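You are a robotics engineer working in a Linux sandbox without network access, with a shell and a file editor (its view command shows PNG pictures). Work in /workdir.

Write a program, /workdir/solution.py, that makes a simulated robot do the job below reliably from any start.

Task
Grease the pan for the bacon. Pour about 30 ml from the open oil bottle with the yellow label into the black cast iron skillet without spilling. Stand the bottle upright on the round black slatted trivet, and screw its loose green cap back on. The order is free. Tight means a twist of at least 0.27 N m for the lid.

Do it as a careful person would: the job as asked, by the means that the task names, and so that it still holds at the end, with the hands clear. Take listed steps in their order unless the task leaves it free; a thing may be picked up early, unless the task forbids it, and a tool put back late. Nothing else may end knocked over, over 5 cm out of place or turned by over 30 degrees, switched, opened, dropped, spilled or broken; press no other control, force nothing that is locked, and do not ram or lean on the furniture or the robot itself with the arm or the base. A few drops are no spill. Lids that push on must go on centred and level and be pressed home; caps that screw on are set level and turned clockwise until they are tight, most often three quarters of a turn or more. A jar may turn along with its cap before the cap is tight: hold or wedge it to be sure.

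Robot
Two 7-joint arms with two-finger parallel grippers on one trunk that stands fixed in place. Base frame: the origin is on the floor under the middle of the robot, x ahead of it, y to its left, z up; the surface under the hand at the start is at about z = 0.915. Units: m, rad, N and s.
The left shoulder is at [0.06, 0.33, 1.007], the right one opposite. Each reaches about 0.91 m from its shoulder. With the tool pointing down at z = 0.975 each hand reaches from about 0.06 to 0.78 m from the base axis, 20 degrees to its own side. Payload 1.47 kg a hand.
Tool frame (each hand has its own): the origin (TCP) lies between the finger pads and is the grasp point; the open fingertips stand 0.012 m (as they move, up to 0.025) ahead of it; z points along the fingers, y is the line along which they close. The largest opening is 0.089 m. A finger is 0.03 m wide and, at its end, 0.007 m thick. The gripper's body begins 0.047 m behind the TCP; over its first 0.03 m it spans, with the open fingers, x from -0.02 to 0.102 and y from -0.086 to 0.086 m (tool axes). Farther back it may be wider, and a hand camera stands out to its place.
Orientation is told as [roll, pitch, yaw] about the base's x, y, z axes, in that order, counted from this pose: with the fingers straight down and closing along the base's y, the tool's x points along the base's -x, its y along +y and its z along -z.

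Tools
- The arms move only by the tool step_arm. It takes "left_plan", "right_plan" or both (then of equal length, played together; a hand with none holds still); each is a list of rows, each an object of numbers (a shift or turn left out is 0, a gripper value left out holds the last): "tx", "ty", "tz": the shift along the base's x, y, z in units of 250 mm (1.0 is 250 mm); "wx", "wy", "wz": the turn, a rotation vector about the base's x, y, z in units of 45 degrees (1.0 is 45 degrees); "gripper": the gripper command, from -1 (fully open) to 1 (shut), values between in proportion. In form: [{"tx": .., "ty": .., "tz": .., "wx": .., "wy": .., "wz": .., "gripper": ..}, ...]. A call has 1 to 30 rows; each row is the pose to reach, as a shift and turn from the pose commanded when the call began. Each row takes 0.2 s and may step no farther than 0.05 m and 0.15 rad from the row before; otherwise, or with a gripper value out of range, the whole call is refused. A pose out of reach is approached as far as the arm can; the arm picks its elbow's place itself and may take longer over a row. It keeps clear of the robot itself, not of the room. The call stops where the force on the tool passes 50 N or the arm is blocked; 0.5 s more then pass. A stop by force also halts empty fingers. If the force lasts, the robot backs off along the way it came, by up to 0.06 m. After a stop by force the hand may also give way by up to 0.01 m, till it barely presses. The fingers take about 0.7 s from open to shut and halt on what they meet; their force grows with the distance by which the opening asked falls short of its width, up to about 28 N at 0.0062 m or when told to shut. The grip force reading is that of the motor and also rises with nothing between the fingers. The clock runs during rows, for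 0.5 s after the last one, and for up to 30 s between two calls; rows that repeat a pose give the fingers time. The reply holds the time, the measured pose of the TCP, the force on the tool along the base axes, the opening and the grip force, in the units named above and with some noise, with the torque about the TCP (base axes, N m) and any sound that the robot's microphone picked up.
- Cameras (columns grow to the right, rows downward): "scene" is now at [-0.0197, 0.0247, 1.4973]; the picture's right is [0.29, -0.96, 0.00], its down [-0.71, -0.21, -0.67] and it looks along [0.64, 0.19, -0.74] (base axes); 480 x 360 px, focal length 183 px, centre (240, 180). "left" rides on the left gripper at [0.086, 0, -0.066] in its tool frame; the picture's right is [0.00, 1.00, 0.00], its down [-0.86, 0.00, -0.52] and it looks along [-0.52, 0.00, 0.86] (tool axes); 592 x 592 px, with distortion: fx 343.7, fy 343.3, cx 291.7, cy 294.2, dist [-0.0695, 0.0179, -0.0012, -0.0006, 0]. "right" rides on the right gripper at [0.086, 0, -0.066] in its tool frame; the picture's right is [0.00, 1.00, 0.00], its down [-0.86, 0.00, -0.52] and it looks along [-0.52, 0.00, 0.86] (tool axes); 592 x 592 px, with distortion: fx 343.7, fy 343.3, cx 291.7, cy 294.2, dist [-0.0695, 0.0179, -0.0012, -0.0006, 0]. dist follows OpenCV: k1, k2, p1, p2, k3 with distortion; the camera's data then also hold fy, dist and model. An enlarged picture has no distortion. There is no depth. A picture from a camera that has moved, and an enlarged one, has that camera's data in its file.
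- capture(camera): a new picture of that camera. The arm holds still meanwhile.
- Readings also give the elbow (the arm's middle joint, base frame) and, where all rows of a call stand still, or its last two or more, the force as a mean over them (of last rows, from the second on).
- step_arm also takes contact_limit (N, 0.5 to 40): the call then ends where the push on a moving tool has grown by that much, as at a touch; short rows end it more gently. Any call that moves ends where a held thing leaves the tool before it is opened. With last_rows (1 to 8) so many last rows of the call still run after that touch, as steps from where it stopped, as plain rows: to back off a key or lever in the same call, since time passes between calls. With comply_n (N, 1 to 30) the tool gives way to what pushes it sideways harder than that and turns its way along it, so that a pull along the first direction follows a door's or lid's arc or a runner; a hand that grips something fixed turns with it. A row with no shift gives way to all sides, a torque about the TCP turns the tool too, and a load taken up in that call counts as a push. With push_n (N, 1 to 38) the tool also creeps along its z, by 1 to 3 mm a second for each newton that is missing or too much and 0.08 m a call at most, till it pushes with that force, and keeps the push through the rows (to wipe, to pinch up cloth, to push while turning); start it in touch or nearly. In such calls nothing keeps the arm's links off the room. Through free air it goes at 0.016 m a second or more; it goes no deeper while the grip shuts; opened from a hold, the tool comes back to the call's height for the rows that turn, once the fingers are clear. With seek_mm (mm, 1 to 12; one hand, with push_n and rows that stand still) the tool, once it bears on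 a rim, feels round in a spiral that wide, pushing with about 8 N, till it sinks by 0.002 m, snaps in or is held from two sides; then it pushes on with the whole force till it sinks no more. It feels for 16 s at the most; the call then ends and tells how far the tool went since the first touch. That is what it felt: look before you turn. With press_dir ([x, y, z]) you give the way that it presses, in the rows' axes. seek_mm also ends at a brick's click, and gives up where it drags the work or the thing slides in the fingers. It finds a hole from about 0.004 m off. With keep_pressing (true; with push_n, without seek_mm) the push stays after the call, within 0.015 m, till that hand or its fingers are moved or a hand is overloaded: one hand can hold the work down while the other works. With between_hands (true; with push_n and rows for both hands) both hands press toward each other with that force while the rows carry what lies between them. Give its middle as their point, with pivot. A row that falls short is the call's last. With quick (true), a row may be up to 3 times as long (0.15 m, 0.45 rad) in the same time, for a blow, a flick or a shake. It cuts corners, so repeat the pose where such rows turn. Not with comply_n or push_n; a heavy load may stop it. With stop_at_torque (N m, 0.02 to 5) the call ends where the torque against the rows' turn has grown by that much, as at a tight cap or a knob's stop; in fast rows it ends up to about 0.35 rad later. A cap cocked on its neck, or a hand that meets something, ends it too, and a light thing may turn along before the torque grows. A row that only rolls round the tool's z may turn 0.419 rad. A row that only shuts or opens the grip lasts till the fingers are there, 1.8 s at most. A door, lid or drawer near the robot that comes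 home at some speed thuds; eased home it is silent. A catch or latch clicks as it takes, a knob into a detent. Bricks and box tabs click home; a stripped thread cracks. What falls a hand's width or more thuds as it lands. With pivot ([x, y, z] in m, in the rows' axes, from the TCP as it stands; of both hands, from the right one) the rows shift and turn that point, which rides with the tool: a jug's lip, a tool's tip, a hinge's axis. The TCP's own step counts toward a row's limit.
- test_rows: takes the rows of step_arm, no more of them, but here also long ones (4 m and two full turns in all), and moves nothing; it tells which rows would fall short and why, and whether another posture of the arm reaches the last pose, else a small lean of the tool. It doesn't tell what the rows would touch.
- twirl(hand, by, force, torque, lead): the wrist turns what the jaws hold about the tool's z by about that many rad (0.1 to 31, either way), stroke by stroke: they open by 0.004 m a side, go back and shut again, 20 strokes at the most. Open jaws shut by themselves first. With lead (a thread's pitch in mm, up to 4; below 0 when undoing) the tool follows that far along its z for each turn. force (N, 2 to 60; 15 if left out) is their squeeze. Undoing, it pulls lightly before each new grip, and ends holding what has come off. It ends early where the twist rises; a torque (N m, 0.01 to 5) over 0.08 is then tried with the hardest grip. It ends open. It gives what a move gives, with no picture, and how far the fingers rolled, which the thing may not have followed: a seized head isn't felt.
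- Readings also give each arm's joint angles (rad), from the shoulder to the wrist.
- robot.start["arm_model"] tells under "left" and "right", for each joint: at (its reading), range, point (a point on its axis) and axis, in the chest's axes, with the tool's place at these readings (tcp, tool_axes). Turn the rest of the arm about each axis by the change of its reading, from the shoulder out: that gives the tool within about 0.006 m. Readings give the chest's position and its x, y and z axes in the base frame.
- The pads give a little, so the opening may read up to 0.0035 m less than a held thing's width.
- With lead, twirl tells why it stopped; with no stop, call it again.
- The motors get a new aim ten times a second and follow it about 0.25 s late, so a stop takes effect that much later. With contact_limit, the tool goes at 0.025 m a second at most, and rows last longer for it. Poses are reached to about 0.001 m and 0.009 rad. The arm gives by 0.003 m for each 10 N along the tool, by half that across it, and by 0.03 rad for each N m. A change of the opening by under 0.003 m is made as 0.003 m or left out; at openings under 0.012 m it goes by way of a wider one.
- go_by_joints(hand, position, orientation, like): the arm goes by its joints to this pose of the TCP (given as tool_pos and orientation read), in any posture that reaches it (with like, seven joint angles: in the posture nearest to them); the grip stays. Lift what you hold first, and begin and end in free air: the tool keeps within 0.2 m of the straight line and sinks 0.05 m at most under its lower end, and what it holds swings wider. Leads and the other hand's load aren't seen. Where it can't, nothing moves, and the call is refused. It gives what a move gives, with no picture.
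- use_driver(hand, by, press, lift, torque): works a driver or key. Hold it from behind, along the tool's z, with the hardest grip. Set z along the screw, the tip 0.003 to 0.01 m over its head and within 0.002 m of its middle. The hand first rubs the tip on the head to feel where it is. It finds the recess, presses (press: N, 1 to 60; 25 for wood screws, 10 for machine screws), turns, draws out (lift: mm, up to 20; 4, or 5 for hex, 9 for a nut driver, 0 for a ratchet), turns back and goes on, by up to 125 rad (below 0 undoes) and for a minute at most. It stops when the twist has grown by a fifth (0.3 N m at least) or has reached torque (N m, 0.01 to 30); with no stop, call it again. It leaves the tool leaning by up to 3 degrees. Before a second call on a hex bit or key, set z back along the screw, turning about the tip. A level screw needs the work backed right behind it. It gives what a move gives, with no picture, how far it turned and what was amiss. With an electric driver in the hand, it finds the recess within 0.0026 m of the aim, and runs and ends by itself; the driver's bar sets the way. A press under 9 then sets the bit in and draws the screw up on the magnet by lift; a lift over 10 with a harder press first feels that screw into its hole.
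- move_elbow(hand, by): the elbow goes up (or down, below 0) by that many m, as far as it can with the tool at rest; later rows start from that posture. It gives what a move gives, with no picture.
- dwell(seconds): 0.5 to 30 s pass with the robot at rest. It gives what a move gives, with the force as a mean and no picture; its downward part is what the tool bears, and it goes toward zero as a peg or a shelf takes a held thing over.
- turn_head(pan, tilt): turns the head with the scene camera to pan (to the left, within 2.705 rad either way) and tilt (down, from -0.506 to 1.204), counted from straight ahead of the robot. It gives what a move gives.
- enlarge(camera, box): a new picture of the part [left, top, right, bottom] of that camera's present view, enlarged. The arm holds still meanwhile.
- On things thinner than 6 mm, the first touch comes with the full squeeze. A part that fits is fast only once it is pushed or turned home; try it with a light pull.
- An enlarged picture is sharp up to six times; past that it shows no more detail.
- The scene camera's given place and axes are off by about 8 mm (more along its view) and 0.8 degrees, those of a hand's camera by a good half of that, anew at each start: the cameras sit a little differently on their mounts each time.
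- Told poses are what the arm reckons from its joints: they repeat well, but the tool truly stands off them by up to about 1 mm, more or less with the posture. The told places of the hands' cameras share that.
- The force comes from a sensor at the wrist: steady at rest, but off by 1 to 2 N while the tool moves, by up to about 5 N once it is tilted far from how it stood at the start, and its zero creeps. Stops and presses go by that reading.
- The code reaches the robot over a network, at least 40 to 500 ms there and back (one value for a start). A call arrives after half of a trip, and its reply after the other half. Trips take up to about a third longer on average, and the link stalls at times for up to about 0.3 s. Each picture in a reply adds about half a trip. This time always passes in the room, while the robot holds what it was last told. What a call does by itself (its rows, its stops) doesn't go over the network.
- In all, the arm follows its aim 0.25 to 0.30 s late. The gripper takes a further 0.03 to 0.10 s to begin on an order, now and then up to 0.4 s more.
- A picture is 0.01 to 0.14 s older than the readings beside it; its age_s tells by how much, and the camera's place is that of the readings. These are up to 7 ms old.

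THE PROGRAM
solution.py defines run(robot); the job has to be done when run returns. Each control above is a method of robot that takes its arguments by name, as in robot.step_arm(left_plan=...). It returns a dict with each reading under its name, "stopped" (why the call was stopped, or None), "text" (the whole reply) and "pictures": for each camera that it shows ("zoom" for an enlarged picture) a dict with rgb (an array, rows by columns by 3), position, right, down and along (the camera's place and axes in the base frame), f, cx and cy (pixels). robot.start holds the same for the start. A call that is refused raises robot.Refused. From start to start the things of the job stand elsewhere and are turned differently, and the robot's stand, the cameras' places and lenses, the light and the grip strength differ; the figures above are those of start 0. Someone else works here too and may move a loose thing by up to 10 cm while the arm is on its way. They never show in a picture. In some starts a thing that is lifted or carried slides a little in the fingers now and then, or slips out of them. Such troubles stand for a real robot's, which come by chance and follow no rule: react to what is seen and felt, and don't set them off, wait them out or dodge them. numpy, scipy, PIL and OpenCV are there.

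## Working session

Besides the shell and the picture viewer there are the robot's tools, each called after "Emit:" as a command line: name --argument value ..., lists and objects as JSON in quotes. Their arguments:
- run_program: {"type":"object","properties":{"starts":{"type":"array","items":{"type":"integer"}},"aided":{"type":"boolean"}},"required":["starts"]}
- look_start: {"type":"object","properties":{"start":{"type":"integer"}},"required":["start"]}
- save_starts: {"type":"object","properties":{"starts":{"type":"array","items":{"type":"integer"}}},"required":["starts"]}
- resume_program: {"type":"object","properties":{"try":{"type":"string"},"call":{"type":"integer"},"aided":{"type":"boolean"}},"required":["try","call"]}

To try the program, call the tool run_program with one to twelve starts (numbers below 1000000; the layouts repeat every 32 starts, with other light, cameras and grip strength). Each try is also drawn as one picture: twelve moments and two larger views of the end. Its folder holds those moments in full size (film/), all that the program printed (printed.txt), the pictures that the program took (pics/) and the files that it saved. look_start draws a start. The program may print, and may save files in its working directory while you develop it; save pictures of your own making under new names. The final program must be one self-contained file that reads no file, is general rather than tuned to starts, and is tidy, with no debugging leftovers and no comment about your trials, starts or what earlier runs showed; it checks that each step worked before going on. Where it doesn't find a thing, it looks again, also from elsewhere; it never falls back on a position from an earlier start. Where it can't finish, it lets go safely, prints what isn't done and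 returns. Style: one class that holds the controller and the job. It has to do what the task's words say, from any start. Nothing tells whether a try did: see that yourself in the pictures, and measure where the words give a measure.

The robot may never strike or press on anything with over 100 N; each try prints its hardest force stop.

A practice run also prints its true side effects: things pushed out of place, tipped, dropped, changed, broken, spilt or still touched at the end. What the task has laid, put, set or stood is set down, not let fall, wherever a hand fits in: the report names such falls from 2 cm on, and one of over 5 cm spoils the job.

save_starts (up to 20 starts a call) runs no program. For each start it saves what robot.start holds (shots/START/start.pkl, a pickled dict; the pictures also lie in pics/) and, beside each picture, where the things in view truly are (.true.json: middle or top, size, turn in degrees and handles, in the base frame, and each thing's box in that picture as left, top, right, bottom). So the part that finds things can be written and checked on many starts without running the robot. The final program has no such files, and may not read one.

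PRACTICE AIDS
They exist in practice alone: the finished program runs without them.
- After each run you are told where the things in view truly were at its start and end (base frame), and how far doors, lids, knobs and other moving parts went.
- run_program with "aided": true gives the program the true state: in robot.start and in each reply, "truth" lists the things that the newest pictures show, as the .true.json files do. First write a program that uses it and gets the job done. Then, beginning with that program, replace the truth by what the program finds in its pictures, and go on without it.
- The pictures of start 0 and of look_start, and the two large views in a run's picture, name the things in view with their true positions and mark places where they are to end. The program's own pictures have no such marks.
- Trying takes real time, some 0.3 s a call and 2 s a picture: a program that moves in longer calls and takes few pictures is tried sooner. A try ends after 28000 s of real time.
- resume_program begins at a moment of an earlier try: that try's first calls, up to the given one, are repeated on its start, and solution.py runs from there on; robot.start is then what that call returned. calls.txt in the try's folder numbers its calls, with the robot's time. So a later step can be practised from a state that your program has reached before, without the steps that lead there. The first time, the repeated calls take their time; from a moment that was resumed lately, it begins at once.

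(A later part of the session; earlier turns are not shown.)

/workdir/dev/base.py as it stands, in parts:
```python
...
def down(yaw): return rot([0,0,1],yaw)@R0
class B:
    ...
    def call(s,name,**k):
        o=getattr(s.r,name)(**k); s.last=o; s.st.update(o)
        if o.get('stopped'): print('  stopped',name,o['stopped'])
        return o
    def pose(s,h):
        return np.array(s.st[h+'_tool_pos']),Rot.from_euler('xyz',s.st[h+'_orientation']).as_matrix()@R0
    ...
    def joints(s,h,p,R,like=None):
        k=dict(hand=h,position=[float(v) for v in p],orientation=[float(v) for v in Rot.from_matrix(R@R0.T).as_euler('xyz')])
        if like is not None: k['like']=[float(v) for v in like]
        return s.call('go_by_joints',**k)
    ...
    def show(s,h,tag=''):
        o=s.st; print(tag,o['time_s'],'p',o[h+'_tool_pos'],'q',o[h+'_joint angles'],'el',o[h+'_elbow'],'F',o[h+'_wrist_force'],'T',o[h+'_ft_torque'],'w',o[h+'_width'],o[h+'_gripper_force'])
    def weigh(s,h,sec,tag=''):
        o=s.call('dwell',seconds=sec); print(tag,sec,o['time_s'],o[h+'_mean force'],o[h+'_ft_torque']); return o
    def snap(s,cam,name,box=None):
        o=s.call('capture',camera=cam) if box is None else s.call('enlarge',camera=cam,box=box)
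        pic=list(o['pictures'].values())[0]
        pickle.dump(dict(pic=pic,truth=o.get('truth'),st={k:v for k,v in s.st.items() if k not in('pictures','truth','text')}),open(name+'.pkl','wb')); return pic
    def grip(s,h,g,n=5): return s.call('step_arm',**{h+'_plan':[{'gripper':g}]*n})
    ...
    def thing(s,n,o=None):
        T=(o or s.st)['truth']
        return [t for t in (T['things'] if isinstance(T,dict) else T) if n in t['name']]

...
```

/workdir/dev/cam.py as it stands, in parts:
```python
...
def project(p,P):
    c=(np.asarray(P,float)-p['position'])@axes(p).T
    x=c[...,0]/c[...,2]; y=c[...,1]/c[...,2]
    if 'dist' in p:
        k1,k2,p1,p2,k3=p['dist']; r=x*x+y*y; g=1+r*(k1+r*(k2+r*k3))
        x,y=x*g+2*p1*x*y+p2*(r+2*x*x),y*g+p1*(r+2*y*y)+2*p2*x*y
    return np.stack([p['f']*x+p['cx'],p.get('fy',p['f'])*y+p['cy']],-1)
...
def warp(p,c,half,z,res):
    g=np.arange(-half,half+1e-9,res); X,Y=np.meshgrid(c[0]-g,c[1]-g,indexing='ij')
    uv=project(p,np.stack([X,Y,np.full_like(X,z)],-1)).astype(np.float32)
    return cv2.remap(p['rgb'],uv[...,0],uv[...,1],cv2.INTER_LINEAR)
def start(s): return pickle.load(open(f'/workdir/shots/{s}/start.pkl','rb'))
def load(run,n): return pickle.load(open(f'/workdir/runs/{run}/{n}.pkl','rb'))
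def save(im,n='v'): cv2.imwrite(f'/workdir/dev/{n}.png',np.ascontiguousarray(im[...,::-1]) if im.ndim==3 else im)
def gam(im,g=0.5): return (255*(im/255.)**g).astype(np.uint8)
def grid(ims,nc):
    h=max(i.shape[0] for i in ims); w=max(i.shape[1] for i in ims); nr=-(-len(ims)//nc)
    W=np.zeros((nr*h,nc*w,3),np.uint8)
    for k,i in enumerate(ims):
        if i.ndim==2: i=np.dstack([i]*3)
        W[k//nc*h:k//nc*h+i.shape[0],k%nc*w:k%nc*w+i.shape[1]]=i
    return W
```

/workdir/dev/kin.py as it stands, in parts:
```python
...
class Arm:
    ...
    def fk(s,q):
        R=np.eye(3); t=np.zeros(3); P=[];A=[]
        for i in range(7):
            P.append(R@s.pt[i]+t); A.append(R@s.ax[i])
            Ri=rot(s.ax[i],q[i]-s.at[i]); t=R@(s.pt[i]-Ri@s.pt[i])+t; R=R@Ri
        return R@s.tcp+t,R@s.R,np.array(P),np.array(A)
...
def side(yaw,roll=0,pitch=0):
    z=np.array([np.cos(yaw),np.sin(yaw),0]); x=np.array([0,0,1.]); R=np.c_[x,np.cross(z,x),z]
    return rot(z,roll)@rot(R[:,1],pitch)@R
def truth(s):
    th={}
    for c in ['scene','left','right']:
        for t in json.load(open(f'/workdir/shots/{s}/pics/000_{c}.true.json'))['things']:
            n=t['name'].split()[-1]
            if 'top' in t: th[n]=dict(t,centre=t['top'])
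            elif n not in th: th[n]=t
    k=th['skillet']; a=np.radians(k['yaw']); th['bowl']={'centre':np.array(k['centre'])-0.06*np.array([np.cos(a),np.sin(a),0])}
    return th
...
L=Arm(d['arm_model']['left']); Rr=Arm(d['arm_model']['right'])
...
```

View /workdir/dev/v.png

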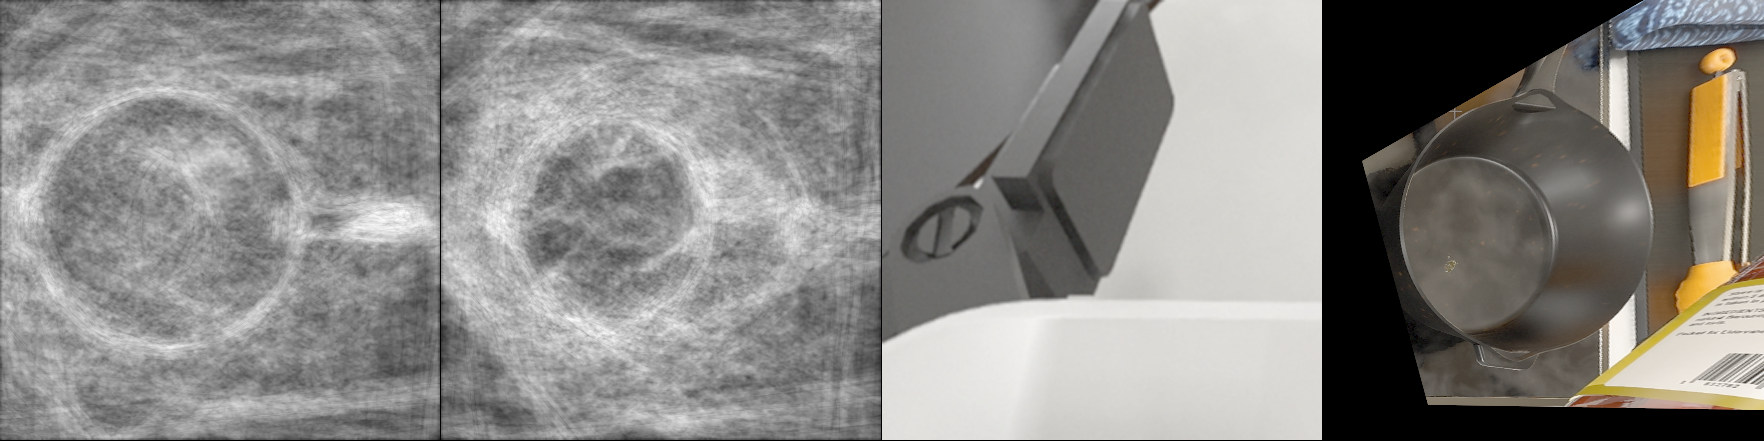

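```bash
cd /workdir/dev; sed -i 's/-0.06\*np.array/-0.05*np.array/' kin.py; cat > plan1.py <<'E'
from kin import *
np.set_printoptions(precision=2,suppress=True,linewidth=200)
def ikp(A,p,R,q0,it=60):
    q=np.array(q0,float); q0=np.array(q0,float); W=np.array([0,0,1,0,0,0,0.])
    for k in range(it):
        pp,RR,P,Ax=A.fk(q)
        e=np.r_[p-pp,0.3*Rot.from_matrix(R@RR.T).as_rotvec()]
        J=np.vstack([np.cross(Ax,pp-P).T,0.3*Ax.T]); Ji=J.T@np.linalg.inv(J@J.T+1e-4*np.eye(6))
        dq=Ji@e+((np.eye(7)-Ji@J)@(0.5*W*(q0-q)) if k<it-8 else 0)
        q=np.clip(q+dq*min(1,0.3/(abs(dq).max()+1e-9)),A.rng[:,0]+0.1,A.rng[:,1]-0.1)
    return q,np.linalg.norm(e)<1e-3
def heading(p):
    d=np.array(p[:2])-[0.06,-0.33]; r=np.linalg.norm(d); l=0.28; g=np.radians(48)
    w=-l*np.cos(g)+np.sqrt(max(0,r*r-(l*np.sin(g))**2)); w=np.clip(w,0.34,0.6)
    return np.arctan2(d[1],d[0])+np.arccos(np.clip((r*r+l*l-w*w)/(2*r*l),-1,1))
if __name__=='__main__':
  for name,p in [('pick',[0.443,0.144,1.025]),('far',[0.482,0.348,1.025]),('vfar',[0.52,0.41,1.025]),('near',[0.254,0.13,1.025]),('b',[0.503,-0.021,1.025]),('tr',[0.32,-0.307,1.045]),('tr',[0.567,-0.33,1.045]),('tr',[0.398,-0.42,1.045]),('tr',[0.335,-0.084,1.045]),('cap',[0.4,0.1,1.025])]:
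    y=heading(p)
    for back,z in [(0,p[2]),(0.12,p[2]),(0.12,1.2)]:
        pp=np.array(p)-back*side(y)[:,2]; pp[2]=z
        q,ok=ikp(Rr,pp,side(y),[0.2,0.1,0,2.0,2.0,1.3,-2.3]); P=Rr.fk(q)[2]
        print(name,p,round(np.degrees(y)),ok,q,P[3],P[5])
  for pan in [(0.915,-0.208),(1.0,-0.2),(0.886,-0.048),(0.665,-0.02),(0.71,-0.149),(0.8,0.033)]:
    for y in np.radians([55,65,75]):
        u=np.array([np.sin(y),-np.cos(y),0]); p=np.r_[pan,1.11]-0.165*u
        q,ok=ikp(Rr,p,side(y,1.4),[0.2,0.1,0,2.0,2.0,1.3,-0.9]); P=Rr.fk(q)[2]
        print('pour',pan,round(np.degrees(y)),ok,q,P[3],P[5])
    best=[]
    for az in (85,95,105,115):
      for el in (32,38,44,50):
        for dist in (0.42,0.5,0.58):
          for off in (0,15):
            a,e=np.radians([az,el]); C=np.r_[pan,0.93]+dist*np.array([np.cos(e)*np.cos(a),np.cos(e)*np.sin(a),np.sin(e)])
            R=side(a-np.pi+np.radians(off),0,np.radians(31-el-3)); p=C-R@[0.086,0,-0.066]
            q,ok=ikp(L,p,R,[0,0.5,0,1.3,1.8,1.4,-2.0],30); P=L.fk(q)[2]
            if ok and q[3]>0.6: best.append((el,az,dist,off,q,P[3],P[5],p))
    best.sort(key=lambda b:(-b[0],b[1],b[2]))
    print(len(best)); 
    for b in best[:3]: print('   obs',*b)
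E
python3 plan1.py
```

```text
pick [0.443, 0.144, 1.025] 79 True [ 0.68  0.14  0.    2.26  2.28  1.03 -2.6 ] [ 0.13 -0.27  1.29] [ 0.36 -0.09  1.09]
pick [0.443, 0.144, 1.025] 79 True [ 0.42 -0.11  0.    2.56  2.07  1.2  -2.55] [ 0.08 -0.32  1.3 ] [ 0.33 -0.21  1.09]
pick [0.443, 0.144, 1.025] 79 True [ 0.47 -0.41  0.    2.37  1.86  0.97 -2.06] [-0.   -0.36  1.3 ] [ 0.31 -0.2   1.24]
far [0.482, 0.348, 1.025] 91 True [ 0.86  0.73  0.    1.39  2.1   0.88 -2.32] [ 0.21 -0.15  1.19] [0.43 0.1  1.08]
far [0.482, 0.348, 1.025] 91 True [ 0.69  0.46  0.    1.82  2.05  1.08 -2.4 ] [ 0.2  -0.22  1.25] [ 0.44 -0.02  1.08]
far [0.482, 0.348, 1.025] 91 True [ 0.71  0.26  0.    1.66  1.85  0.93 -2.01] [ 0.16 -0.25  1.28] [ 0.42 -0.02  1.23]
vfar [0.52, 0.41, 1.025] 70 True [ 1.    0.98  0.    0.92  2.53  0.4  -2.57] [ 0.21 -0.1   1.13] [0.4  0.19 1.09]
vfar [0.52, 0.41, 1.025] 70 True [ 0.92  0.51  0.    1.71  2.66  0.7  -2.76] [ 0.17 -0.18  1.24] [0.37 0.08 1.1 ]
vfar [0.52, 0.41, 1.025] 70 True [ 0.97  0.35  0.    1.47  2.33  0.35 -2.37] [ 0.15 -0.21  1.26] [0.34 0.08 1.25]
near [0.254, 0.13, 1.025] 108 True [ 0.75 -0.06  0.    2.52  1.92  1.3  -2.51] [ 0.08 -0.31  1.3 ] [ 0.29 -0.12  1.09]
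near [0.254, 0.13, 1.025] 108 True [ 0.35 -0.16  0.    2.63  1.6   1.54 -2.47] [ 0.06 -0.33  1.3 ] [ 0.32 -0.23  1.08]
near [0.254, 0.13, 1.025] 108 True [ 0.36 -0.49  0.    2.45  1.59  1.53 -1.97] [-0.02 -0.36  1.29] [ 0.3  -0.24  1.23]
b [0.503, -0.021, 1.025] 68 True [ 0.3  -0.02  0.    2.47  2.14  1.15 -2.57] [ 0.1  -0.32  1.3 ] [ 0.37 -0.23  1.09]
b [0.503, -0.021, 1.025] 68 True [-0.05 -0.22 -0.    2.69  1.84  1.36 -2.5 ] [ 0.05 -0.33  1.3 ] [ 0.32 -0.34  1.09]
b [0.503, -0.021, 1.025] 68 True [-0.01 -0.55 -0.    2.5   1.72  1.22 -1.97] [-0.05 -0.33  1.28] [ 0.3  -0.33  1.23]
tr [0.32, -0.307, 1.045] 83 True [-0.86 -0.19 -0.    2.58  0.99  2.05 -2.54] [ 0.06 -0.33  1.3 ] [ 0.25 -0.55  1.11]
tr [0.32, -0.307, 1.045] 83 True [-1.09  0.09 -0.    2.25  0.78  2.2  -2.61] [ 0.1  -0.4   1.29] [ 0.24 -0.67  1.11]
tr [0.32, -0.307, 1.045] 83 True [-1.14 -0.11 -0.    2.06  1.03  2.47 -2.23] [ 0.07 -0.35  1.3 ] [ 0.21 -0.66  1.25]
tr [0.567, -0.33, 1.045] 39 True [-0.39 -0.11 -0.    2.51  1.95  1.25 -2.46] [ 0.08 -0.34  1.3 ] [ 0.35 -0.45  1.1 ]
tr [0.567, -0.33, 1.045] 39 True [-0.79 -0.23 -0.    2.64  1.64  1.51 -2.41] [ 0.05 -0.32  1.3 ] [ 0.25 -0.52  1.1 ]
tr [0.567, -0.33, 1.045] 39 True [-0.78 -0.5  -0.    2.46  1.61  1.48 -1.97] [-0.01 -0.26  1.29] [ 0.24 -0.51  1.23]
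tr [0.398, -0.42, 1.045] 49 True [-1.05 -0.2  -0.    2.6   1.31  1.8  -2.44] [ 0.06 -0.33  1.3 ] [ 0.2  -0.57  1.1 ]
tr [0.398, -0.42, 1.045] 49 True [-1.38 -0.   -0.    2.38  1.05  2.02 -2.5 ] [ 0.07 -0.38  1.3 ] [ 0.12 -0.67  1.11]
tr [0.398, -0.42, 1.045] 49 True [-1.42 -0.23 -0.    2.21  1.24  2.21 -2.09] [ 0.06 -0.31  1.3 ] [ 0.11 -0.66  1.24]
tr [0.335, -0.084, 1.045] 103 True [-0.02 -0.19 -0.    2.6   1.38  1.74 -2.42] [ 0.06 -0.33  1.3 ] [ 0.34 -0.34  1.1 ]
tr [0.335, -0.084, 1.045] 103 True [-0.37 -0.03 -0.    2.41  1.11  1.97 -2.48] [ 0.1  -0.35  1.3 ] [ 0.37 -0.45  1.11]
tr [0.335, -0.084, 1.045] 103 True [-0.41 -0.26 -0.    2.25  1.28  2.15 -2.07] [ 0.04 -0.32  1.3 ] [ 0.35 -0.46  1.24]
cap [0.4, 0.1, 1.025] 83 True [ 0.62 -0.01  0.    2.45  2.19  1.12 -2.59] [ 0.1 -0.3  1.3] [ 0.33 -0.14  1.09]
cap [0.4, 0.1, 1.025] 83 True [ 0.28 -0.23  0.    2.7   1.9   1.32 -2.51] [ 0.04 -0.33  1.3 ] [ 0.31 -0.26  1.09]
cap [0.4, 0.1, 1.025] 83 True [ 0.32 -0.56  0.    2.5   1.75  1.15 -1.98] [-0.05 -0.37  1.28] [ 0.28 -0.25  1.23]
pour (0.915, -0.208) 55 True [ 0.1   0.51 -0.    1.53  1.94  0.95 -0.76] [ 0.25 -0.31  1.24] [ 0.59 -0.28  1.15]
pour (0.915, -0.208) 65 True [-0.01  0.56 -0.    1.47  1.77  1.19 -0.67] [ 0.26 -0.33  1.23] [ 0.6  -0.33  1.15]
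pour (0.915, -0.208) 75 True [-0.1   0.66 -0.    1.31  1.64  1.42 -0.58] [ 0.28 -0.35  1.21] [ 0.62 -0.39  1.14]
35
   obs 50 115 0.42 0 [ 0.23  0.87 -0.    0.74  1.12  0.95 -1.32] [0.31 0.27 1.16] [0.65 0.19 1.22] [0.81 0.01 1.15]
   obs 50 115 0.42 15 [ 0.32  0.7  -0.    1.03  1.11  0.58 -1.26] [0.28 0.26 1.2 ] [0.61 0.15 1.22] [0.82 0.01 1.15]
   obs 50 115 0.5 0 [ 0.16  0.72 -0.    0.82  1.1   1.04 -1.29] [0.29 0.29 1.19] [0.63 0.24 1.28] [0.79 0.06 1.21]
pour (1.0, -0.2) 55 True [ 0.1   0.87 -0.    0.98  1.8   0.89 -0.53] [ 0.32 -0.3   1.16] [ 0.67 -0.27  1.14]
pour (1.0, -0.2) 65 True [ 0.01  0.95 -0.    0.86  1.68  1.14 -0.43] [ 0.33 -0.33  1.14] [ 0.68 -0.32  1.13]
pour (1.0, -0.2) 75 False [-0.07  1.31 -0.01  0.27  1.58  1.38 -0.17] [ 0.36 -0.35  1.03] [ 0.7  -0.37  1.11]
11
   obs 44 115 0.5 15 [ 0.15  0.94 -0.    0.61  1.14  0.77 -1.24] [0.32 0.29 1.14] [0.66 0.24 1.22] [0.87 0.1  1.18]
   obs 44 115 0.58 15 [ 0.07  0.76 -0.    0.76  1.15  0.86 -1.25] [0.3  0.31 1.18] [0.64 0.29 1.28] [0.85 0.15 1.23]
   obs 38 115 0.42 15 [ 0.21  1.07 -0.    0.64  1.46  0.66 -1.56] [0.34 0.27 1.1 ] [0.68 0.2  1.13] [0.89 0.06 1.09]
pour (0.886, -0.048) 55 True [ 0.39  0.55  0.    1.44  2.14  0.69 -0.87] [ 0.24 -0.25  1.23] [ 0.56 -0.12  1.16]
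pour (0.886, -0.048) 65 True [ 0.29  0.54  0.    1.48  1.94  0.93 -0.75] [ 0.25 -0.27  1.23] [ 0.57 -0.17  1.15]
pour (0.886, -0.048) 75 True [ 0.19  0.58 -0.    1.43  1.78  1.16 -0.66] [ 0.26 -0.29  1.22] [ 0.6  -0.23  1.15]
38
   obs 50 105 0.42 15 [-0.04  0.77 -0.    0.87  1.18  1.09 -1.45] [0.3  0.34 1.18] [0.65 0.35 1.23] [0.83 0.19 1.15]
   obs 50 105 0.5 15 [-0.13  0.8  -0.    0.67  1.13  1.25 -1.32] [0.31 0.36 1.17] [0.64 0.4  1.28] [0.82 0.24 1.21]
   obs 50 115 0.42 0 [-0.03  0.6  -0.    1.14  1.22  1.13 -1.58] [0.27 0.34 1.22] [0.62 0.35 1.24] [0.78 0.17 1.15]
pour (0.665, -0.02) 55 True [ 0.63 -0.03  0.    2.18  2.59  0.66 -1.29] [ 0.1 -0.3  1.3] [ 0.36 -0.11  1.18]
pour (0.665, -0.02) 65 True [ 0.52 -0.08  0.    2.26  2.26  0.84 -1.06] [ 0.09 -0.31  1.3 ] [ 0.37 -0.15  1.17]
pour (0.665, -0.02) 75 True [ 0.37 -0.07  0.    2.28  1.99  1.07 -0.92] [ 0.09 -0.32  1.3 ] [ 0.39 -0.2   1.16]
85
   obs 50 85 0.42 0 [-0.21  0.75 -0.    0.86  1.16  1.83 -1.72] [0.29 0.38 1.19] [0.63 0.45 1.25] [0.69 0.22 1.15]
   obs 50 85 0.42 15 [-0.18  0.47 -0.    1.3   1.19  1.51 -1.76] [0.24 0.36 1.24] [0.58 0.43 1.25] [0.69 0.22 1.15]
   obs 50 85 0.5 15 [-0.28  0.57 -0.    0.99  1.19  1.67 -1.61] [0.26 0.39 1.22] [0.58 0.48 1.3 ] [0.7  0.27 1.21]
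pour (0.71, -0.149) 55 True [ 0.3  -0.1   0.    2.29  2.21  0.87 -1.03] [ 0.08 -0.32  1.3 ] [ 0.39 -0.23  1.17]
pour (0.71, -0.149) 65 True [ 0.15 -0.08 -0.    2.3   1.95  1.11 -0.9 ] [ 0.09 -0.33  1.3 ] [ 0.4  -0.28  1.16]
pour (0.71, -0.149) 75 True [ 0.   -0.01 -0.    2.23  1.73  1.36 -0.83] [ 0.11 -0.33  1.3 ] [ 0.43 -0.33  1.16]
84
   obs 50 85 0.42 15 [ 0.05  0.63 -0.    1.08  1.21  1.31 -1.62] [0.27 0.32 1.21] [0.62 0.3  1.24] [0.74 0.09 1.15]
   obs 50 85 0.5 15 [-0.05  0.72 -0.    0.78  1.18  1.48 -1.46] [0.29 0.34 1.19] [0.63 0.36 1.29] [0.74 0.14 1.21]
   obs 50 95 0.42 0 [ 0.04  0.49 -0.    1.28  1.21  1.38 -1.71] [0.24 0.32 1.24] [0.59 0.31 1.25] [0.69 0.09 1.15]
pour (0.8, 0.033) 55 True [ 0.58  0.43  0.    1.6   2.41  0.58 -1.1 ] [ 0.2  -0.24  1.25] [ 0.49 -0.05  1.17]
pour (0.8, 0.033) 65 True [ 0.49  0.38  0.    1.7   2.14  0.8  -0.92] [ 0.2  -0.26  1.26] [ 0.5  -0.1   1.16]
pour (0.8, 0.033) 75 True [ 0.38  0.38  0.    1.72  1.93  1.03 -0.8 ] [ 0.21 -0.27  1.26] [ 0.52 -0.15  1.15]
51
   obs 50 95 0.42 15 [-0.23  0.8  -0.    0.8   1.19  1.45 -1.56] [0.3  0.39 1.17] [0.64 0.46 1.24] [0.79 0.27 1.15]
   obs 50 105 0.42 0 [-0.24  0.62 -0.    1.08  1.19  1.5  -1.68] [0.27 0.38 1.22] [0.61 0.46 1.25] [0.74 0.27 1.15]
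   obs 50 105 0.42 15 [-0.19  0.41 -0.    1.41  1.25  1.17 -1.68] [0.22 0.36 1.26] [0.57 0.43 1.25] [0.74 0.27 1.15]
```

```bash
cd /workdir/dev; python3 - <<'E'
from cam import *
out=[];o2=[]
ref=None
for n in ['l79','l80','l81','l82','l83','l84','lend']:
    p=load('010_start2',n)['pic']; w=warp(p,[0.915,-0.208],0.13,0.928,0.001)
    f=cv2.GaussianBlur(w.astype(np.float32),(0,0),2)
    y=np.log(f[...,:2].mean(2)+3)-np.log(f[...,2]+3)
    if ref is None: ref=y
    out.append(gam(w)); o2.append(np.clip((y-ref)*400+50,0,255).astype(np.uint8))
    print(n,f[130,150],f[130,130],((y-ref)>0.15).sum()/100)
save(grid(out+o2,7))
E
```

```text
l79 [38.8661 35.3685 30.0126] [34.0733 30.6861 25.2406] 0.0
l80 [48.5145 44.2036 37.8855] [42.9944 38.5779 32.2215] 0.75
l81 [48.9174 44.5363 37.69  ] [47.3573 40.6054 25.4442] 72.29
l82 [43.892  37.7028 21.8638] [38.1935 32.4451 18.4777] 178.04
l83 [52.9439 45.7821 27.8627] [40.7768 34.587  20.4706] 257.21
l84 [48.4501 40.6159 21.4017] [42.3673 35.2169 19.2337] 286.49
lend [43.9107 38.8955 28.9596] [40.1077 35.5948 26.8846] 100.99
```

View /workdir/dev/v.png

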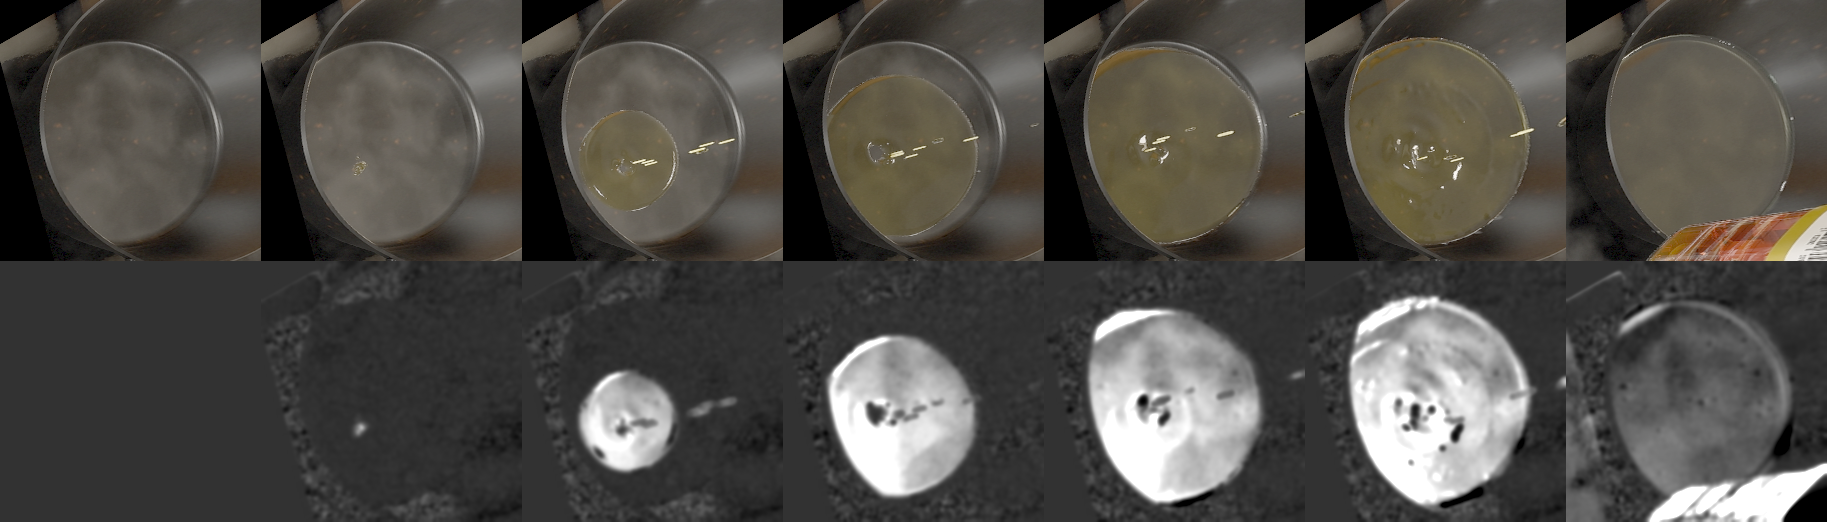

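```bash
cd /workdir; df -h . | tail -1; du -sh runs; cat > dev/e8.py <<'E'
import sys; sys.path.insert(0,'/workdir/dev')
import cv2
from cam import warp, project
from plan1 import ikp, heading, Arm
def ease(b,h,p,R,speed=0.12,spin=0.4,**k):
    p0,Ra=b.pose(h); d=np.array(p)-p0; w=Rot.from_matrix(R@Ra.T).as_rotvec()
    n=int(max(2,np.ceil(np.linalg.norm(d)/speed/0.2),np.ceil(np.linalg.norm(w)/spin/0.2)))
    parts=-(-n//30); n=-(-n//parts)
    for j in range(parts):
        s=np.arange(1,n+1)/n; s=(3*s*s-2*s**3)/parts
        o=b.call('step_arm',**{h+'_plan':[dict(zip(['tx','ty','tz','wx','wy','wz'],map(float,np.r_[d*t/0.25,w*t/(np.pi/4)]))) for t in s]},**k)
        if o.get('stopped'): return o
    for l in o['text'].split('\n'):
        if 'reach' in l or 'ound' in l: print('  ',l)
    if np.linalg.norm(b.pose(h)[0]-p)>0.008: b.show(h); raise RuntimeError('short')
    return o
def zoom(b,cam,name,P,size):
    pic=b.snap(cam,name+'_full'); uv=project(pic,P); d=np.linalg.norm(np.array(P)-pic['position']); h=size*pic['f']/d; H,W=pic['rgb'].shape[:2]; w=h*W/H
    box=[int(max(0,uv[0]-w)),int(max(0,uv[1]-h)),int(min(W,uv[0]+w)),int(min(H,uv[1]+h))]
    return b.snap(cam,name,box),box
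def xy(b,n): 
    t=b.thing(n)
    if not t: print('unseen',n); return b.mem[n]
    t=t[0]; c=np.array(t.get('centre',t.get('top')))
    if n=='skillet': a=np.radians(t['yaw']); c=c-0.05*np.array([np.cos(a),np.sin(a),0])
    if n in b.mem and np.linalg.norm((c-b.mem[n])[:2])>0.01 and (n not in b.held): print('MOVED',n,b.mem[n],c,b.st['time_s'])
    b.mem[n]=c; return c
def watch(b):
    for n in ['bottle','skillet','trivet','lid','mill']:
        if b.thing(n): xy(b,n)
def inhand(b,tag):
    t=b.thing('bottle')[0]; p,R=b.pose('right'); print('   inhand',tag,(np.array(t['centre'])-p)@R,t['yaw'],t['tilt'],b.st['right_width'],b.st['right_gripper_force'])
def run(robot):
    b=B(robot); b.mem={}; b.held=[]; watch(b)
    Ra=Arm(robot.start['arm_model']['right']); La=Arm(robot.start['arm_model']['left'])
    Z=np.array([0,0,1.])
    b.joints('left',[0.28,0.40,1.34],down(0.6),[0,-0.4,0,1.4,0,2.0,-2.0])
    ease(b,'right',[0.35,-0.3,1.35],down(0),0.15)
    b.joints('right',[0.42,-0.28,1.32],side(1.3),[-0.5,-0.4,0,2.1,1.4,1.6,-1.9]); b.show('right')
    b.call('turn_head',pan=0.0,tilt=0.8); b.snap('scene','head'); watch(b); b.snap('right','r_ready'); b.snap('left','l_ready')
    b.snap('scene','tileL',[40,90,280,270]); b.snap('scene','tileR',[200,90,440,270])
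    zoom(b,'scene','z_pan',xy(b,'skillet'),0.25); zoom(b,'scene','z_ring',xy(b,'bottle')+0.1*Z,0.12)
    for k in range(3):
        c=xy(b,'bottle'); y=heading(c); R=side(y); p=np.r_[c[:2],1.2]-0.12*R[:,2]
        ease(b,'right',np.r_[p[:2],1.32],R,0.15); ease(b,'right',p,R,0.15); b.snap('right','s1_%d'%k); watch(b)
        if np.linalg.norm(xy(b,'bottle')-c)>0.005: continue
        p=np.r_[c[:2],1.02]-0.085*R[:,2]; ease(b,'right',p,R); b.snap('right','s2_%d'%k); watch(b)
        if np.linalg.norm(xy(b,'bottle')-c)<0.005: break
    print('off flats',(np.degrees(y)-b.thing('bottle')[0]['yaw']+45)%90-45)
    g=np.r_[c[:2],1.02]; ease(b,'right',g,R,0.04); b.snap('right','s3'); watch(b); b.held=['bottle']
    f0=b.weigh('right',0.5,'empty')['right_mean force'][2]
    b.grip('right',1); b.snap('right','held'); inhand(b,'shut')
    ease(b,'right',g+0.04*Z,R,0.04); W=f0-b.weigh('right',0.5,'lifted')['right_mean force'][2]; print('weight',W)
    zoom(b,'scene','z_lift',g+0.18*Z,0.1); inhand(b,'lifted'); b.snap('right','lifted')
    if b.thing('bottle')[0]['centre'][2]<1.065: print('SLIPPED'); 
    ease(b,'right',np.r_[g[:2],1.15],R,0.08)
    zoom(b,'scene','z_high',g+0.27*Z,0.1); inhand(b,'high'); watch(b)
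    if b.thing('bottle')[0]['centre'][2]<1.14: print('LOST'); return
    y=np.radians(68); u=np.array([np.sin(y),-np.cos(y),0]); pan=xy(b,'skillet')
    p=np.r_[pan[:2],1.15]-0.17*u; ease(b,'right',p,side(y)); zoom(b,'scene','z_over',p+0.14*Z,0.1); inhand(b,'over'); watch(b)
    pan=xy(b,'skillet')
    for az,el,dist,off in [(110,48,0.5,10),(115,45,0.5,15),(115,42,0.56,15)]:
        a,e=np.radians([az,el]); C=np.r_[pan[:2],0.93]+dist*np.array([np.cos(e)*np.cos(a),np.cos(e)*np.sin(a),np.sin(e)])
        Rl=side(a-np.pi+np.radians(off),0,np.radians(31-el+3)); pl=C-Rl@[0.086,0,-0.066]
        q,ok=ikp(La,pl,Rl,[0,0.5,0,1.3,1.3,1.2,-1.6],30)
        if ok and q[3]>0.6: break
    b.joints('left',pl,Rl,q); b.show('left')
    _,box=zoom(b,'left','l_pan',np.r_[pan[:2],0.95],0.15); watch(b); pan=xy(b,'skillet')
    t=b.thing('bottle')[0]; Ln=t['foot_top_z'][1]-b.pose('right')[0][2]
    p=np.r_[pan[:2],1.15]-Ln*u; ease(b,'right',p,side(y,0.5)); p[2]=1.11
    th=np.radians(80-(W-8.1)*3-7); ease(b,'right',p,side(y,th),spin=0.3); b.show('right')
    b.snap('left','l_tilt'); inhand(b,'tilt'); watch(b)
    def yel(pic):
        f=cv2.GaussianBlur(warp(pic,pan,0.11,0.928,0.001).astype(np.float32),(0,0),2); return np.log(f[...,:2].mean(2)+3)-np.log(f[...,2]+3)
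    ref=yel(b.snap('left','p_ref',box)); gg=np.arange(-110,111); disc=np.hypot(*np.meshgrid(gg,gg))<100; A0=0; t0=b.st['time_s']; rate=0
    for k in range(60):
        dth=np.radians(0.5 if A0<2 else (0.3 if rate<6 else 0))
        if dth: b.call('step_arm',right_plan=[dict(wx=np.cos(y)*dth/(np.pi/4),wy=np.sin(y)*dth/(np.pi/4))]); th+=dth
        o=b.call('dwell',seconds=0.5)
        A=(((yel(b.snap('left','p%02d'%k,box))-ref)>0.13)&disc).sum()/100; rate=(A-A0)/(o['time_s']-t0); A0=A; t0=o['time_s']
        Rm=b.pose('right')[1]
        if A>0.3: print('pour',k,o['time_s'],round(np.degrees(th),2),round(np.degrees(np.arccos(Rm[2,0])),2),o['right_mean force'][2],A)
        if A+1.0*rate>125: break
    ease(b,'right',p,side(y,th-0.2),spin=0.4)
    for k in range(3):
        b.call('dwell',seconds=2); print('after',(((yel(b.snap('left','p_after%d'%k,box))-ref)>0.13)&disc).sum()/100)
    inhand(b,'poured'); p[2]=1.15; ease(b,'right',p,side(y),spin=0.3); b.snap('left','p_end',box); b.snap('right','up1'); inhand(b,'upright')
    b.joints('left',[0.33,0.30,1.34],down(0.6),[0,-0.4,0,1.4,0,2.0,-2.0])
    park=np.array([0.40,-0.38,1.15]); ease(b,'right',park,side(heading(park))); b.show('right'); b.snap('scene','head2'); watch(b); inhand(b,'park')
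    for k in range(3):
        c=xy(b,'lid'); ease(b,'left',np.r_[c[:2],1.08],down(0.2),0.15); b.snap('left','c1_%d'%k); watch(b)
        if np.linalg.norm(xy(b,'lid')-c)>0.005: continue
        ease(b,'left',np.r_[c[:2],0.98],down(0.2)); b.snap('left','c2_%d'%k); watch(b)
        if np.linalg.norm(xy(b,'lid')-c)<0.005: break
    b.held.append('lid'); gc=np.r_[c[:2],0.942]
    b.grip('left',-0.4,3); ease(b,'left',gc,down(0.2),0.04); b.show('left'); b.grip('left',1); b.show('left'); b.grip('left',-0.4); ease(b,'left',gc,down(0.2+np.pi/2),spin=0.45); b.grip('left',1); b.show('left')
    b.snap('left','c_held'); ease(b,'left',gc+0.06*Z,down(0.2+np.pi/2),0.06); b.snap('left','c_lift'); print(b.thing('lid'),b.pose('left')[0])
    if b.st['left_width']<0.02: print('CAP LOST'); return
    ease(b,'left',np.r_[c[:2],1.27],down(1.6)); ease(b,'left',[0.38,0.25,1.27],down(1.6)); b.snap('scene','head3'); watch(b)
    spot=np.array([0.40,0.08,1.15]); 
    if np.linalg.norm((xy(b,'trivet')-spot)[:2])<0.16: spot[1]=0.13
    R=side(heading(spot)); ease(b,'right',spot,R); zoom(b,'scene','z_spot',spot+0.14*Z,0.1); inhand(b,'spot')
    drop=b.thing('bottle')[0]['foot_top_z'][0]-0.915; ease(b,'right',spot-(drop-0.01)*Z,R,0.08)
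    ease(b,'right',spot-(drop+0.008)*Z,R,0.02,contact_limit=5); b.show('right'); b.weigh('right',0.5,'stood'); b.snap('scene','head4'); print(b.thing('bottle'))
    n=xy(b,'bottle'); ease(b,'left',np.r_[n[:2],1.27],down(1.6)); b.snap('left','n1'); ease(b,'left',np.r_[n[:2],1.225],down(1.6)); b.snap('left','n2'); print(b.thing('lid'),b.pose('left')[0]); b.show('left')
    o=ease(b,'left',np.r_[n[:2],1.185],down(1.6),0.02,contact_limit=4); b.show('left'); b.snap('left','n3'); print(b.thing('lid'))
    o=b.call('twirl',hand='left',by=12.0,force=20,torque=0.4,lead=3); print([l for l in o['text'].split('\n') if not l.startswith(('right','chest','head'))]); b.snap('left','n4'); print(b.thing('lid'),b.thing('bottle'))
    p,Rl=b.pose('left'); b.grip('left',-1); ease(b,'left',np.r_[p[:2],1.3],Rl); b.snap('left','n5'); zoom(b,'scene','z_capped',np.r_[n[:2],1.17],0.06)
    b.joints('left',[0.33,0.30,1.34],down(0.6),[0,-0.4,0,1.4,0,2.0,-2.0])
    p,R=b.pose('right'); ease(b,'right',p+0.05*Z,R,0.05); b.snap('scene','head5'); inhand(b,'lift2'); watch(b)
    t=xy(b,'trivet'); R=side(heading(t)); p=np.r_[t[:2],p[2]+0.05]; ease(b,'right',p,R); zoom(b,'scene','z_triv',t,0.16); watch(b); inhand(b,'triv')
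    ease(b,'right',p-0.045*Z,R,0.02,contact_limit=5); b.show('right'); b.grip('right',-1); p=b.pose('right')[0]-0.1*R[:,2]; ease(b,'right',p,R,0.06); b.snap('right','r_end'); ease(b,'right',p+0.25*Z,R); b.snap('scene','head6')
E
python3 - <<'E'
s=open('/workdir/dev/base.py').read()
s=s.replace("pickle.dump(dict(pic=pic,","import cv2; pickle.dump(dict(pic={k:v for k,v in pic.items() if k!='rgb'},png=cv2.imencode('.png',pic['rgb'])[1],")
open('/workdir/dev/base.py','w').write(s)
s=open('/workdir/dev/cam.py').read()
s=s.replace("def load(run,n): return pickle.load(open(f'/workdir/runs/{run}/{n}.pkl','rb'))","""def load(run,n):
    d=pickle.load(open(f'/workdir/runs/{run}/{n}.pkl','rb'))
    if 'png' in d: d['pic']['rgb']=cv2.imdecode(d['png'],1)
    return d""")
open('/workdir/dev/cam.py','w').write(s)
E
cat dev/base.py dev/e8.py > solution.py
```

```text
/dev/vda        252G  1.6G   80G   2% /
137M	runs
```

Emit:
run_program --starts '[1]' --aided true

```text
start 1: the program ran to its end; ended at 264 s after 161 calls; force stops 0; side effects: none; picture: runs/012_start1/film.png
truly, at the start (base frame, m): sunflower oil bottle middle [0.449, 0.186, 1.051], turned 30.0 degrees; cast iron skillet middle [0.796, -0.078, 0.954], turned -179.0 degrees; trivet top [0.439, -0.178, 0.933], turned 178.0 degrees; trivet middle [0.439, -0.178, 0.924], turned 178.0 degrees; lid middle [0.41, 0.02, 0.924], turned -90.0 degrees
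truly, at the end (base frame, m): sunflower oil bottle middle [0.439, -0.175, 1.069], turned 31.0 degrees; cast iron skillet middle [0.796, -0.078, 0.954], turned -179.0 degrees; lid middle [0.439, -0.175, 1.201], turned 80.0 degrees; trivet middle [0.439, -0.178, 0.924], turned 178.0 degrees; pepper mill middle [0.45, 0.45, 1.005], turned -90.0 degrees; soap pump middle [0.634, -0.562, 1.053], slid to -0.0 (shut 0.0, open 0.014); disposer button middle [0.628, -0.442, 0.933], slid to -0.0 (shut 0.0, open 0.006)
truly, parts that move: soap pump slides from 0 (shut) to 14 (open) mm: -0 at the start, -0 to -0 on the way, -0 at the end; soap spout collar turns from 0 (shut) to 60 (open) degrees: 0 at the start, 0 to 0 on the way, 0 at the end; disposer button slides from 0 (shut) to 6 (open) mm: -0 at the start, -0 to -0 on the way, -0 at the end
r along as the tool got
 177.0 p [0.4002, 0.0798, 1.0208] q [-0.456, -0.045, 0.998, 2.485, 2.114, 1.21, -2.55] el [0.0931, -0.2969, 1.3012] F [0.4, -0.4, -5.5] T [0.12, -0.03, 0.07] w 0.0771 23.2
stood 0.5 178.3 [0.42, -0.56, -5.84] [0.08, -0.01, 0.07]
[{'name': 'sunflower oil bottle', 'centre': [0.4, 0.082, 1.052], 'size': [0.08, 0.08, 0.273], 'yaw': 33.0, 'tilt': 0, 'foot_top_z': [0.915, 1.189]}]
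[{'name': 'lid', 'centre': [0.401, 0.081, 1.207], 'size': [0.037, 0.037, 0.018], 'yaw': -100.0, 'tilt': 0, 'foot_top_z': [1.198, 1.216]}] [0.4  0.08 1.22]
 183.8 p [0.4009, 0.0816, 1.2247] q [0.443, -0.049, 0.176, 1.337, 0.009, 1.854, -0.918] el [0.0901, 0.306, 1.3022] F [0.4, 0.4, -0.1] T [-0.07, 0.04, 0.01] w 0.0363 26.3
  stopped step_arm stopped in row 5 (left hand): the force on the tool changed by as much as was asked; the commanded pose now lies on the row's line, as far along as the tool got
 186.2 p [0.4003, 0.0818, 1.215] q [0.442, -0.075, 0.176, 1.398, 0.009, 1.812, -0.929] el [0.0829, 0.309, 1.3031] F [0.4, 0.0, 0.1] T [-0.01, 0.04, 0.01] w 0.0363 26.1
[{'name': 'lid', 'centre': [0.4, 0.081, 1.197], 'size': [0.037, 0.037, 0.018], 'yaw': -100.0, 'tilt': 0, 'foot_top_z': [1.188, 1.206]}]
  stopped twirl the twist at the wrist rose to the torque asked for
['time_s: 235.8', 'left_tool_pos: [0.4005, 0.0814, 1.2124]', 'left_orientation: [0.0, 0.004, 2.442]', 'left_wrist_force: [0.3, 0.1, 0.0]', 'left_mean force: [0.16, 0.07, 0.07]', 'left_ft_torque: [-0.01, 0.03, 0.0]', 'left_width: 0.0552', 'left_gripper_force: 0.1', 'left_joint angles: [0.347, -0.08, 0.26, 1.412, 0.023, 1.803, -0.087]', 'left_elbow: [0.081, 0.308, 1.3031]', 'fingers rolled: 9.39', 'strokes: 6', 'stopped: the twist at the wrist rose to the torque asked for']
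[{'name': 'lid', 'centre': [0.4, 0.079, 1.183], 'size': [0.037, 0.037, 0.018], 'yaw': 86.0, 'tilt': 1, 'foot_top_z': [1.174, 1.192]}] [{'name': 'sunflower oil bottle', 'centre': [0.4, 0.081, 1.052], 'size': [0.08, 0.08, 0.273], 'yaw': 36.0, 'tilt': 1, 'foot_top_z': [0.915, 1.189]}]
   inhand lift2 [0.03 0.   0.  ] 36.0 1 0.0768 22.2
   inhand triv [ 0.03 -0.    0.  ] 29.0 1 0.0768 21.9
  stopped step_arm stopped in row 10 (right hand): the force on the tool changed by as much as was asked; the commanded pose now lies on the row's line, as far along as the tool got
 255.6 p [0.4388, -0.1773, 1.039] q [-0.719, -0.183, 0.431, 2.592, 1.562, 1.674, -2.428] el [0.069, -0.3089, 1.3039] F [0.5, -0.6, -5.8] T [0.09, -0.03, 0.09] w 0.0768 22.3
```

```bash
cd /workdir/runs/012_start1; cut -c1-190 printed.txt | head -32
```

```text
 7.1 p [0.4205, -0.2802, 1.3198] q [-0.405, -0.428, -0.175, 2.117, 1.463, 1.854, -1.7] el [-0.0121, -0.3091, 1.2951] F [0.4, -0.4, -0.8] T [0.13, -0.03, 0.08] w 0.0888 0.1
off flats -37.796011131524864
empty 0.5 26.4 [0.33, -0.75, -0.56] [0.11, -0.01, 0.06]
   inhand shut [0.03 0.   0.  ] 31.0 0 0.0777 23.4
lifted 0.5 32.1 [0.41, -0.7, -7.0] [0.06, 0.0, 0.09]
weight 6.4399999999999995
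   inhand lifted [0.03 0.   0.  ] 32.0 1 0.0771 23.6
   inhand high [0.03 0.   0.  ] 31.0 1 0.0771 23.6
   inhand over [ 0.03 -0.    0.  ] 17.0 1 0.0771 23.4
 44.8 p [0.7531, 0.1998, 1.2021] q [-0.038, 0.386, -0.049, 1.381, 1.415, 1.105, -1.674] el [0.2179, 0.3389, 1.259] F [0.2, 0.4, 0.0] T [-0.01, 0.03, -0.06] w 0.0888 0.1
 51.9 p [0.6912, -0.014, 1.1104] q [-0.248, 0.447, 0.592, 1.7, 1.761, 0.876, -0.873] el [0.2279, -0.3419, 1.2531] F [0.6, -1.0, -6.8] T [0.03, -0.1, 0.14] w 0.0777 24.7
   inhand tilt [ 0.03 -0.    0.  ] 54.0 78 0.0777 24.7
pour 12 89.7 84.48 84.61 -6.91 6.71
pour 13 92.6 84.78 84.61 -6.88 19.74
pour 14 95.4 85.08 85.07 -6.82 42.4
pour 15 97.2 85.08 85.07 -6.78 62.08
pour 16 99.1 85.08 85.07 -6.75 77.47
pour 17 100.9 85.08 85.07 -6.77 91.22
pour 18 102.7 85.08 85.07 -6.77 101.29
pour 19 105.6 85.38 85.07 -6.73 115.44
pour 20 108.4 85.68 85.7 -6.62 136.33
after 170.74
after 170.51
after 170.57
   inhand poured [0.03 0.   0.  ] 49.0 74 0.0777 24.2
   inhand upright [0.03 0.   0.  ] 17.0 0 0.0771 23.5
 134.2 p [0.3992, -0.3807, 1.1509] q [-0.801, -0.408, -0.145, 2.503, 1.333, 1.85, -2.124] el [0.007, -0.2858, 1.2969] F [0.9, -1.3, -6.4] T [0.05, -0.03, 0.22] w 0.0771 23.7
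   inhand park [0.03 0.   0.  ] 6.0 1 0.0771 23.7
unseen lid
 145.9 p [0.4095, 0.0199, 0.942] q [0.567, 0.017, 0.162, 2.094, -0.007, 1.028, -2.213] el [0.1039, 0.292, 1.2991] F [0.5, 0.3, 0.4] T [-0.05, 0.06, 0.01] w 0.0621 0.0
 148.2 p [0.4097, 0.0197, 0.9425] q [0.567, 0.017, 0.162, 2.094, -0.007, 1.028, -2.213] el [0.1039, 0.292, 1.2991] F [0.5, 0.3, 0.5] T [-0.04, 0.06, 0.0] w 0.036 26.1
 156.9 p [0.4098, 0.0202, 0.9419] q [0.564, 0.017, 0.164, 2.094, -0.005, 1.028, -0.641] el [0.1039, 0.292, 1.2991] F [0.1, 0.0, 0.3] T [-0.02, -0.01, 0.0] w 0.0363 25.4
```

View /workdir/runs/012_start1/film.png

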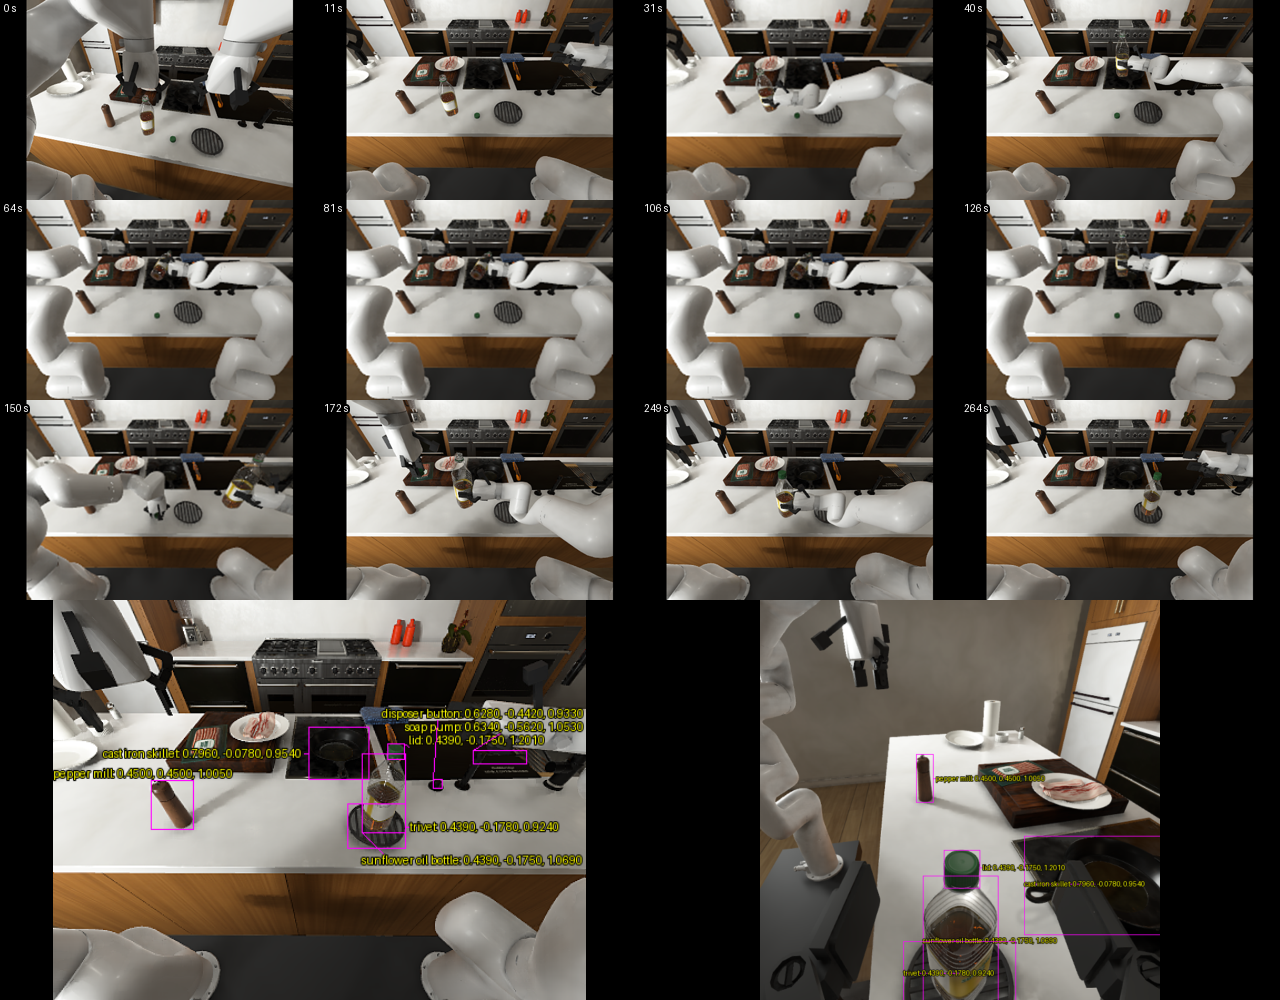

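```bash
cd /workdir/dev; python3 - <<'E'
from cam import *
r='012_start1'
a=[load(r,n)['pic']['rgb'][150:550,96:496] for n in ['n1','n2','n3','n4']]+[cv2.resize(load(r,n)['pic']['rgb'],(400,400)) for n in ['p18','p_after2','s1_0','s2_0']]
save(grid(a,4))
E
```

```text
(no output)
```

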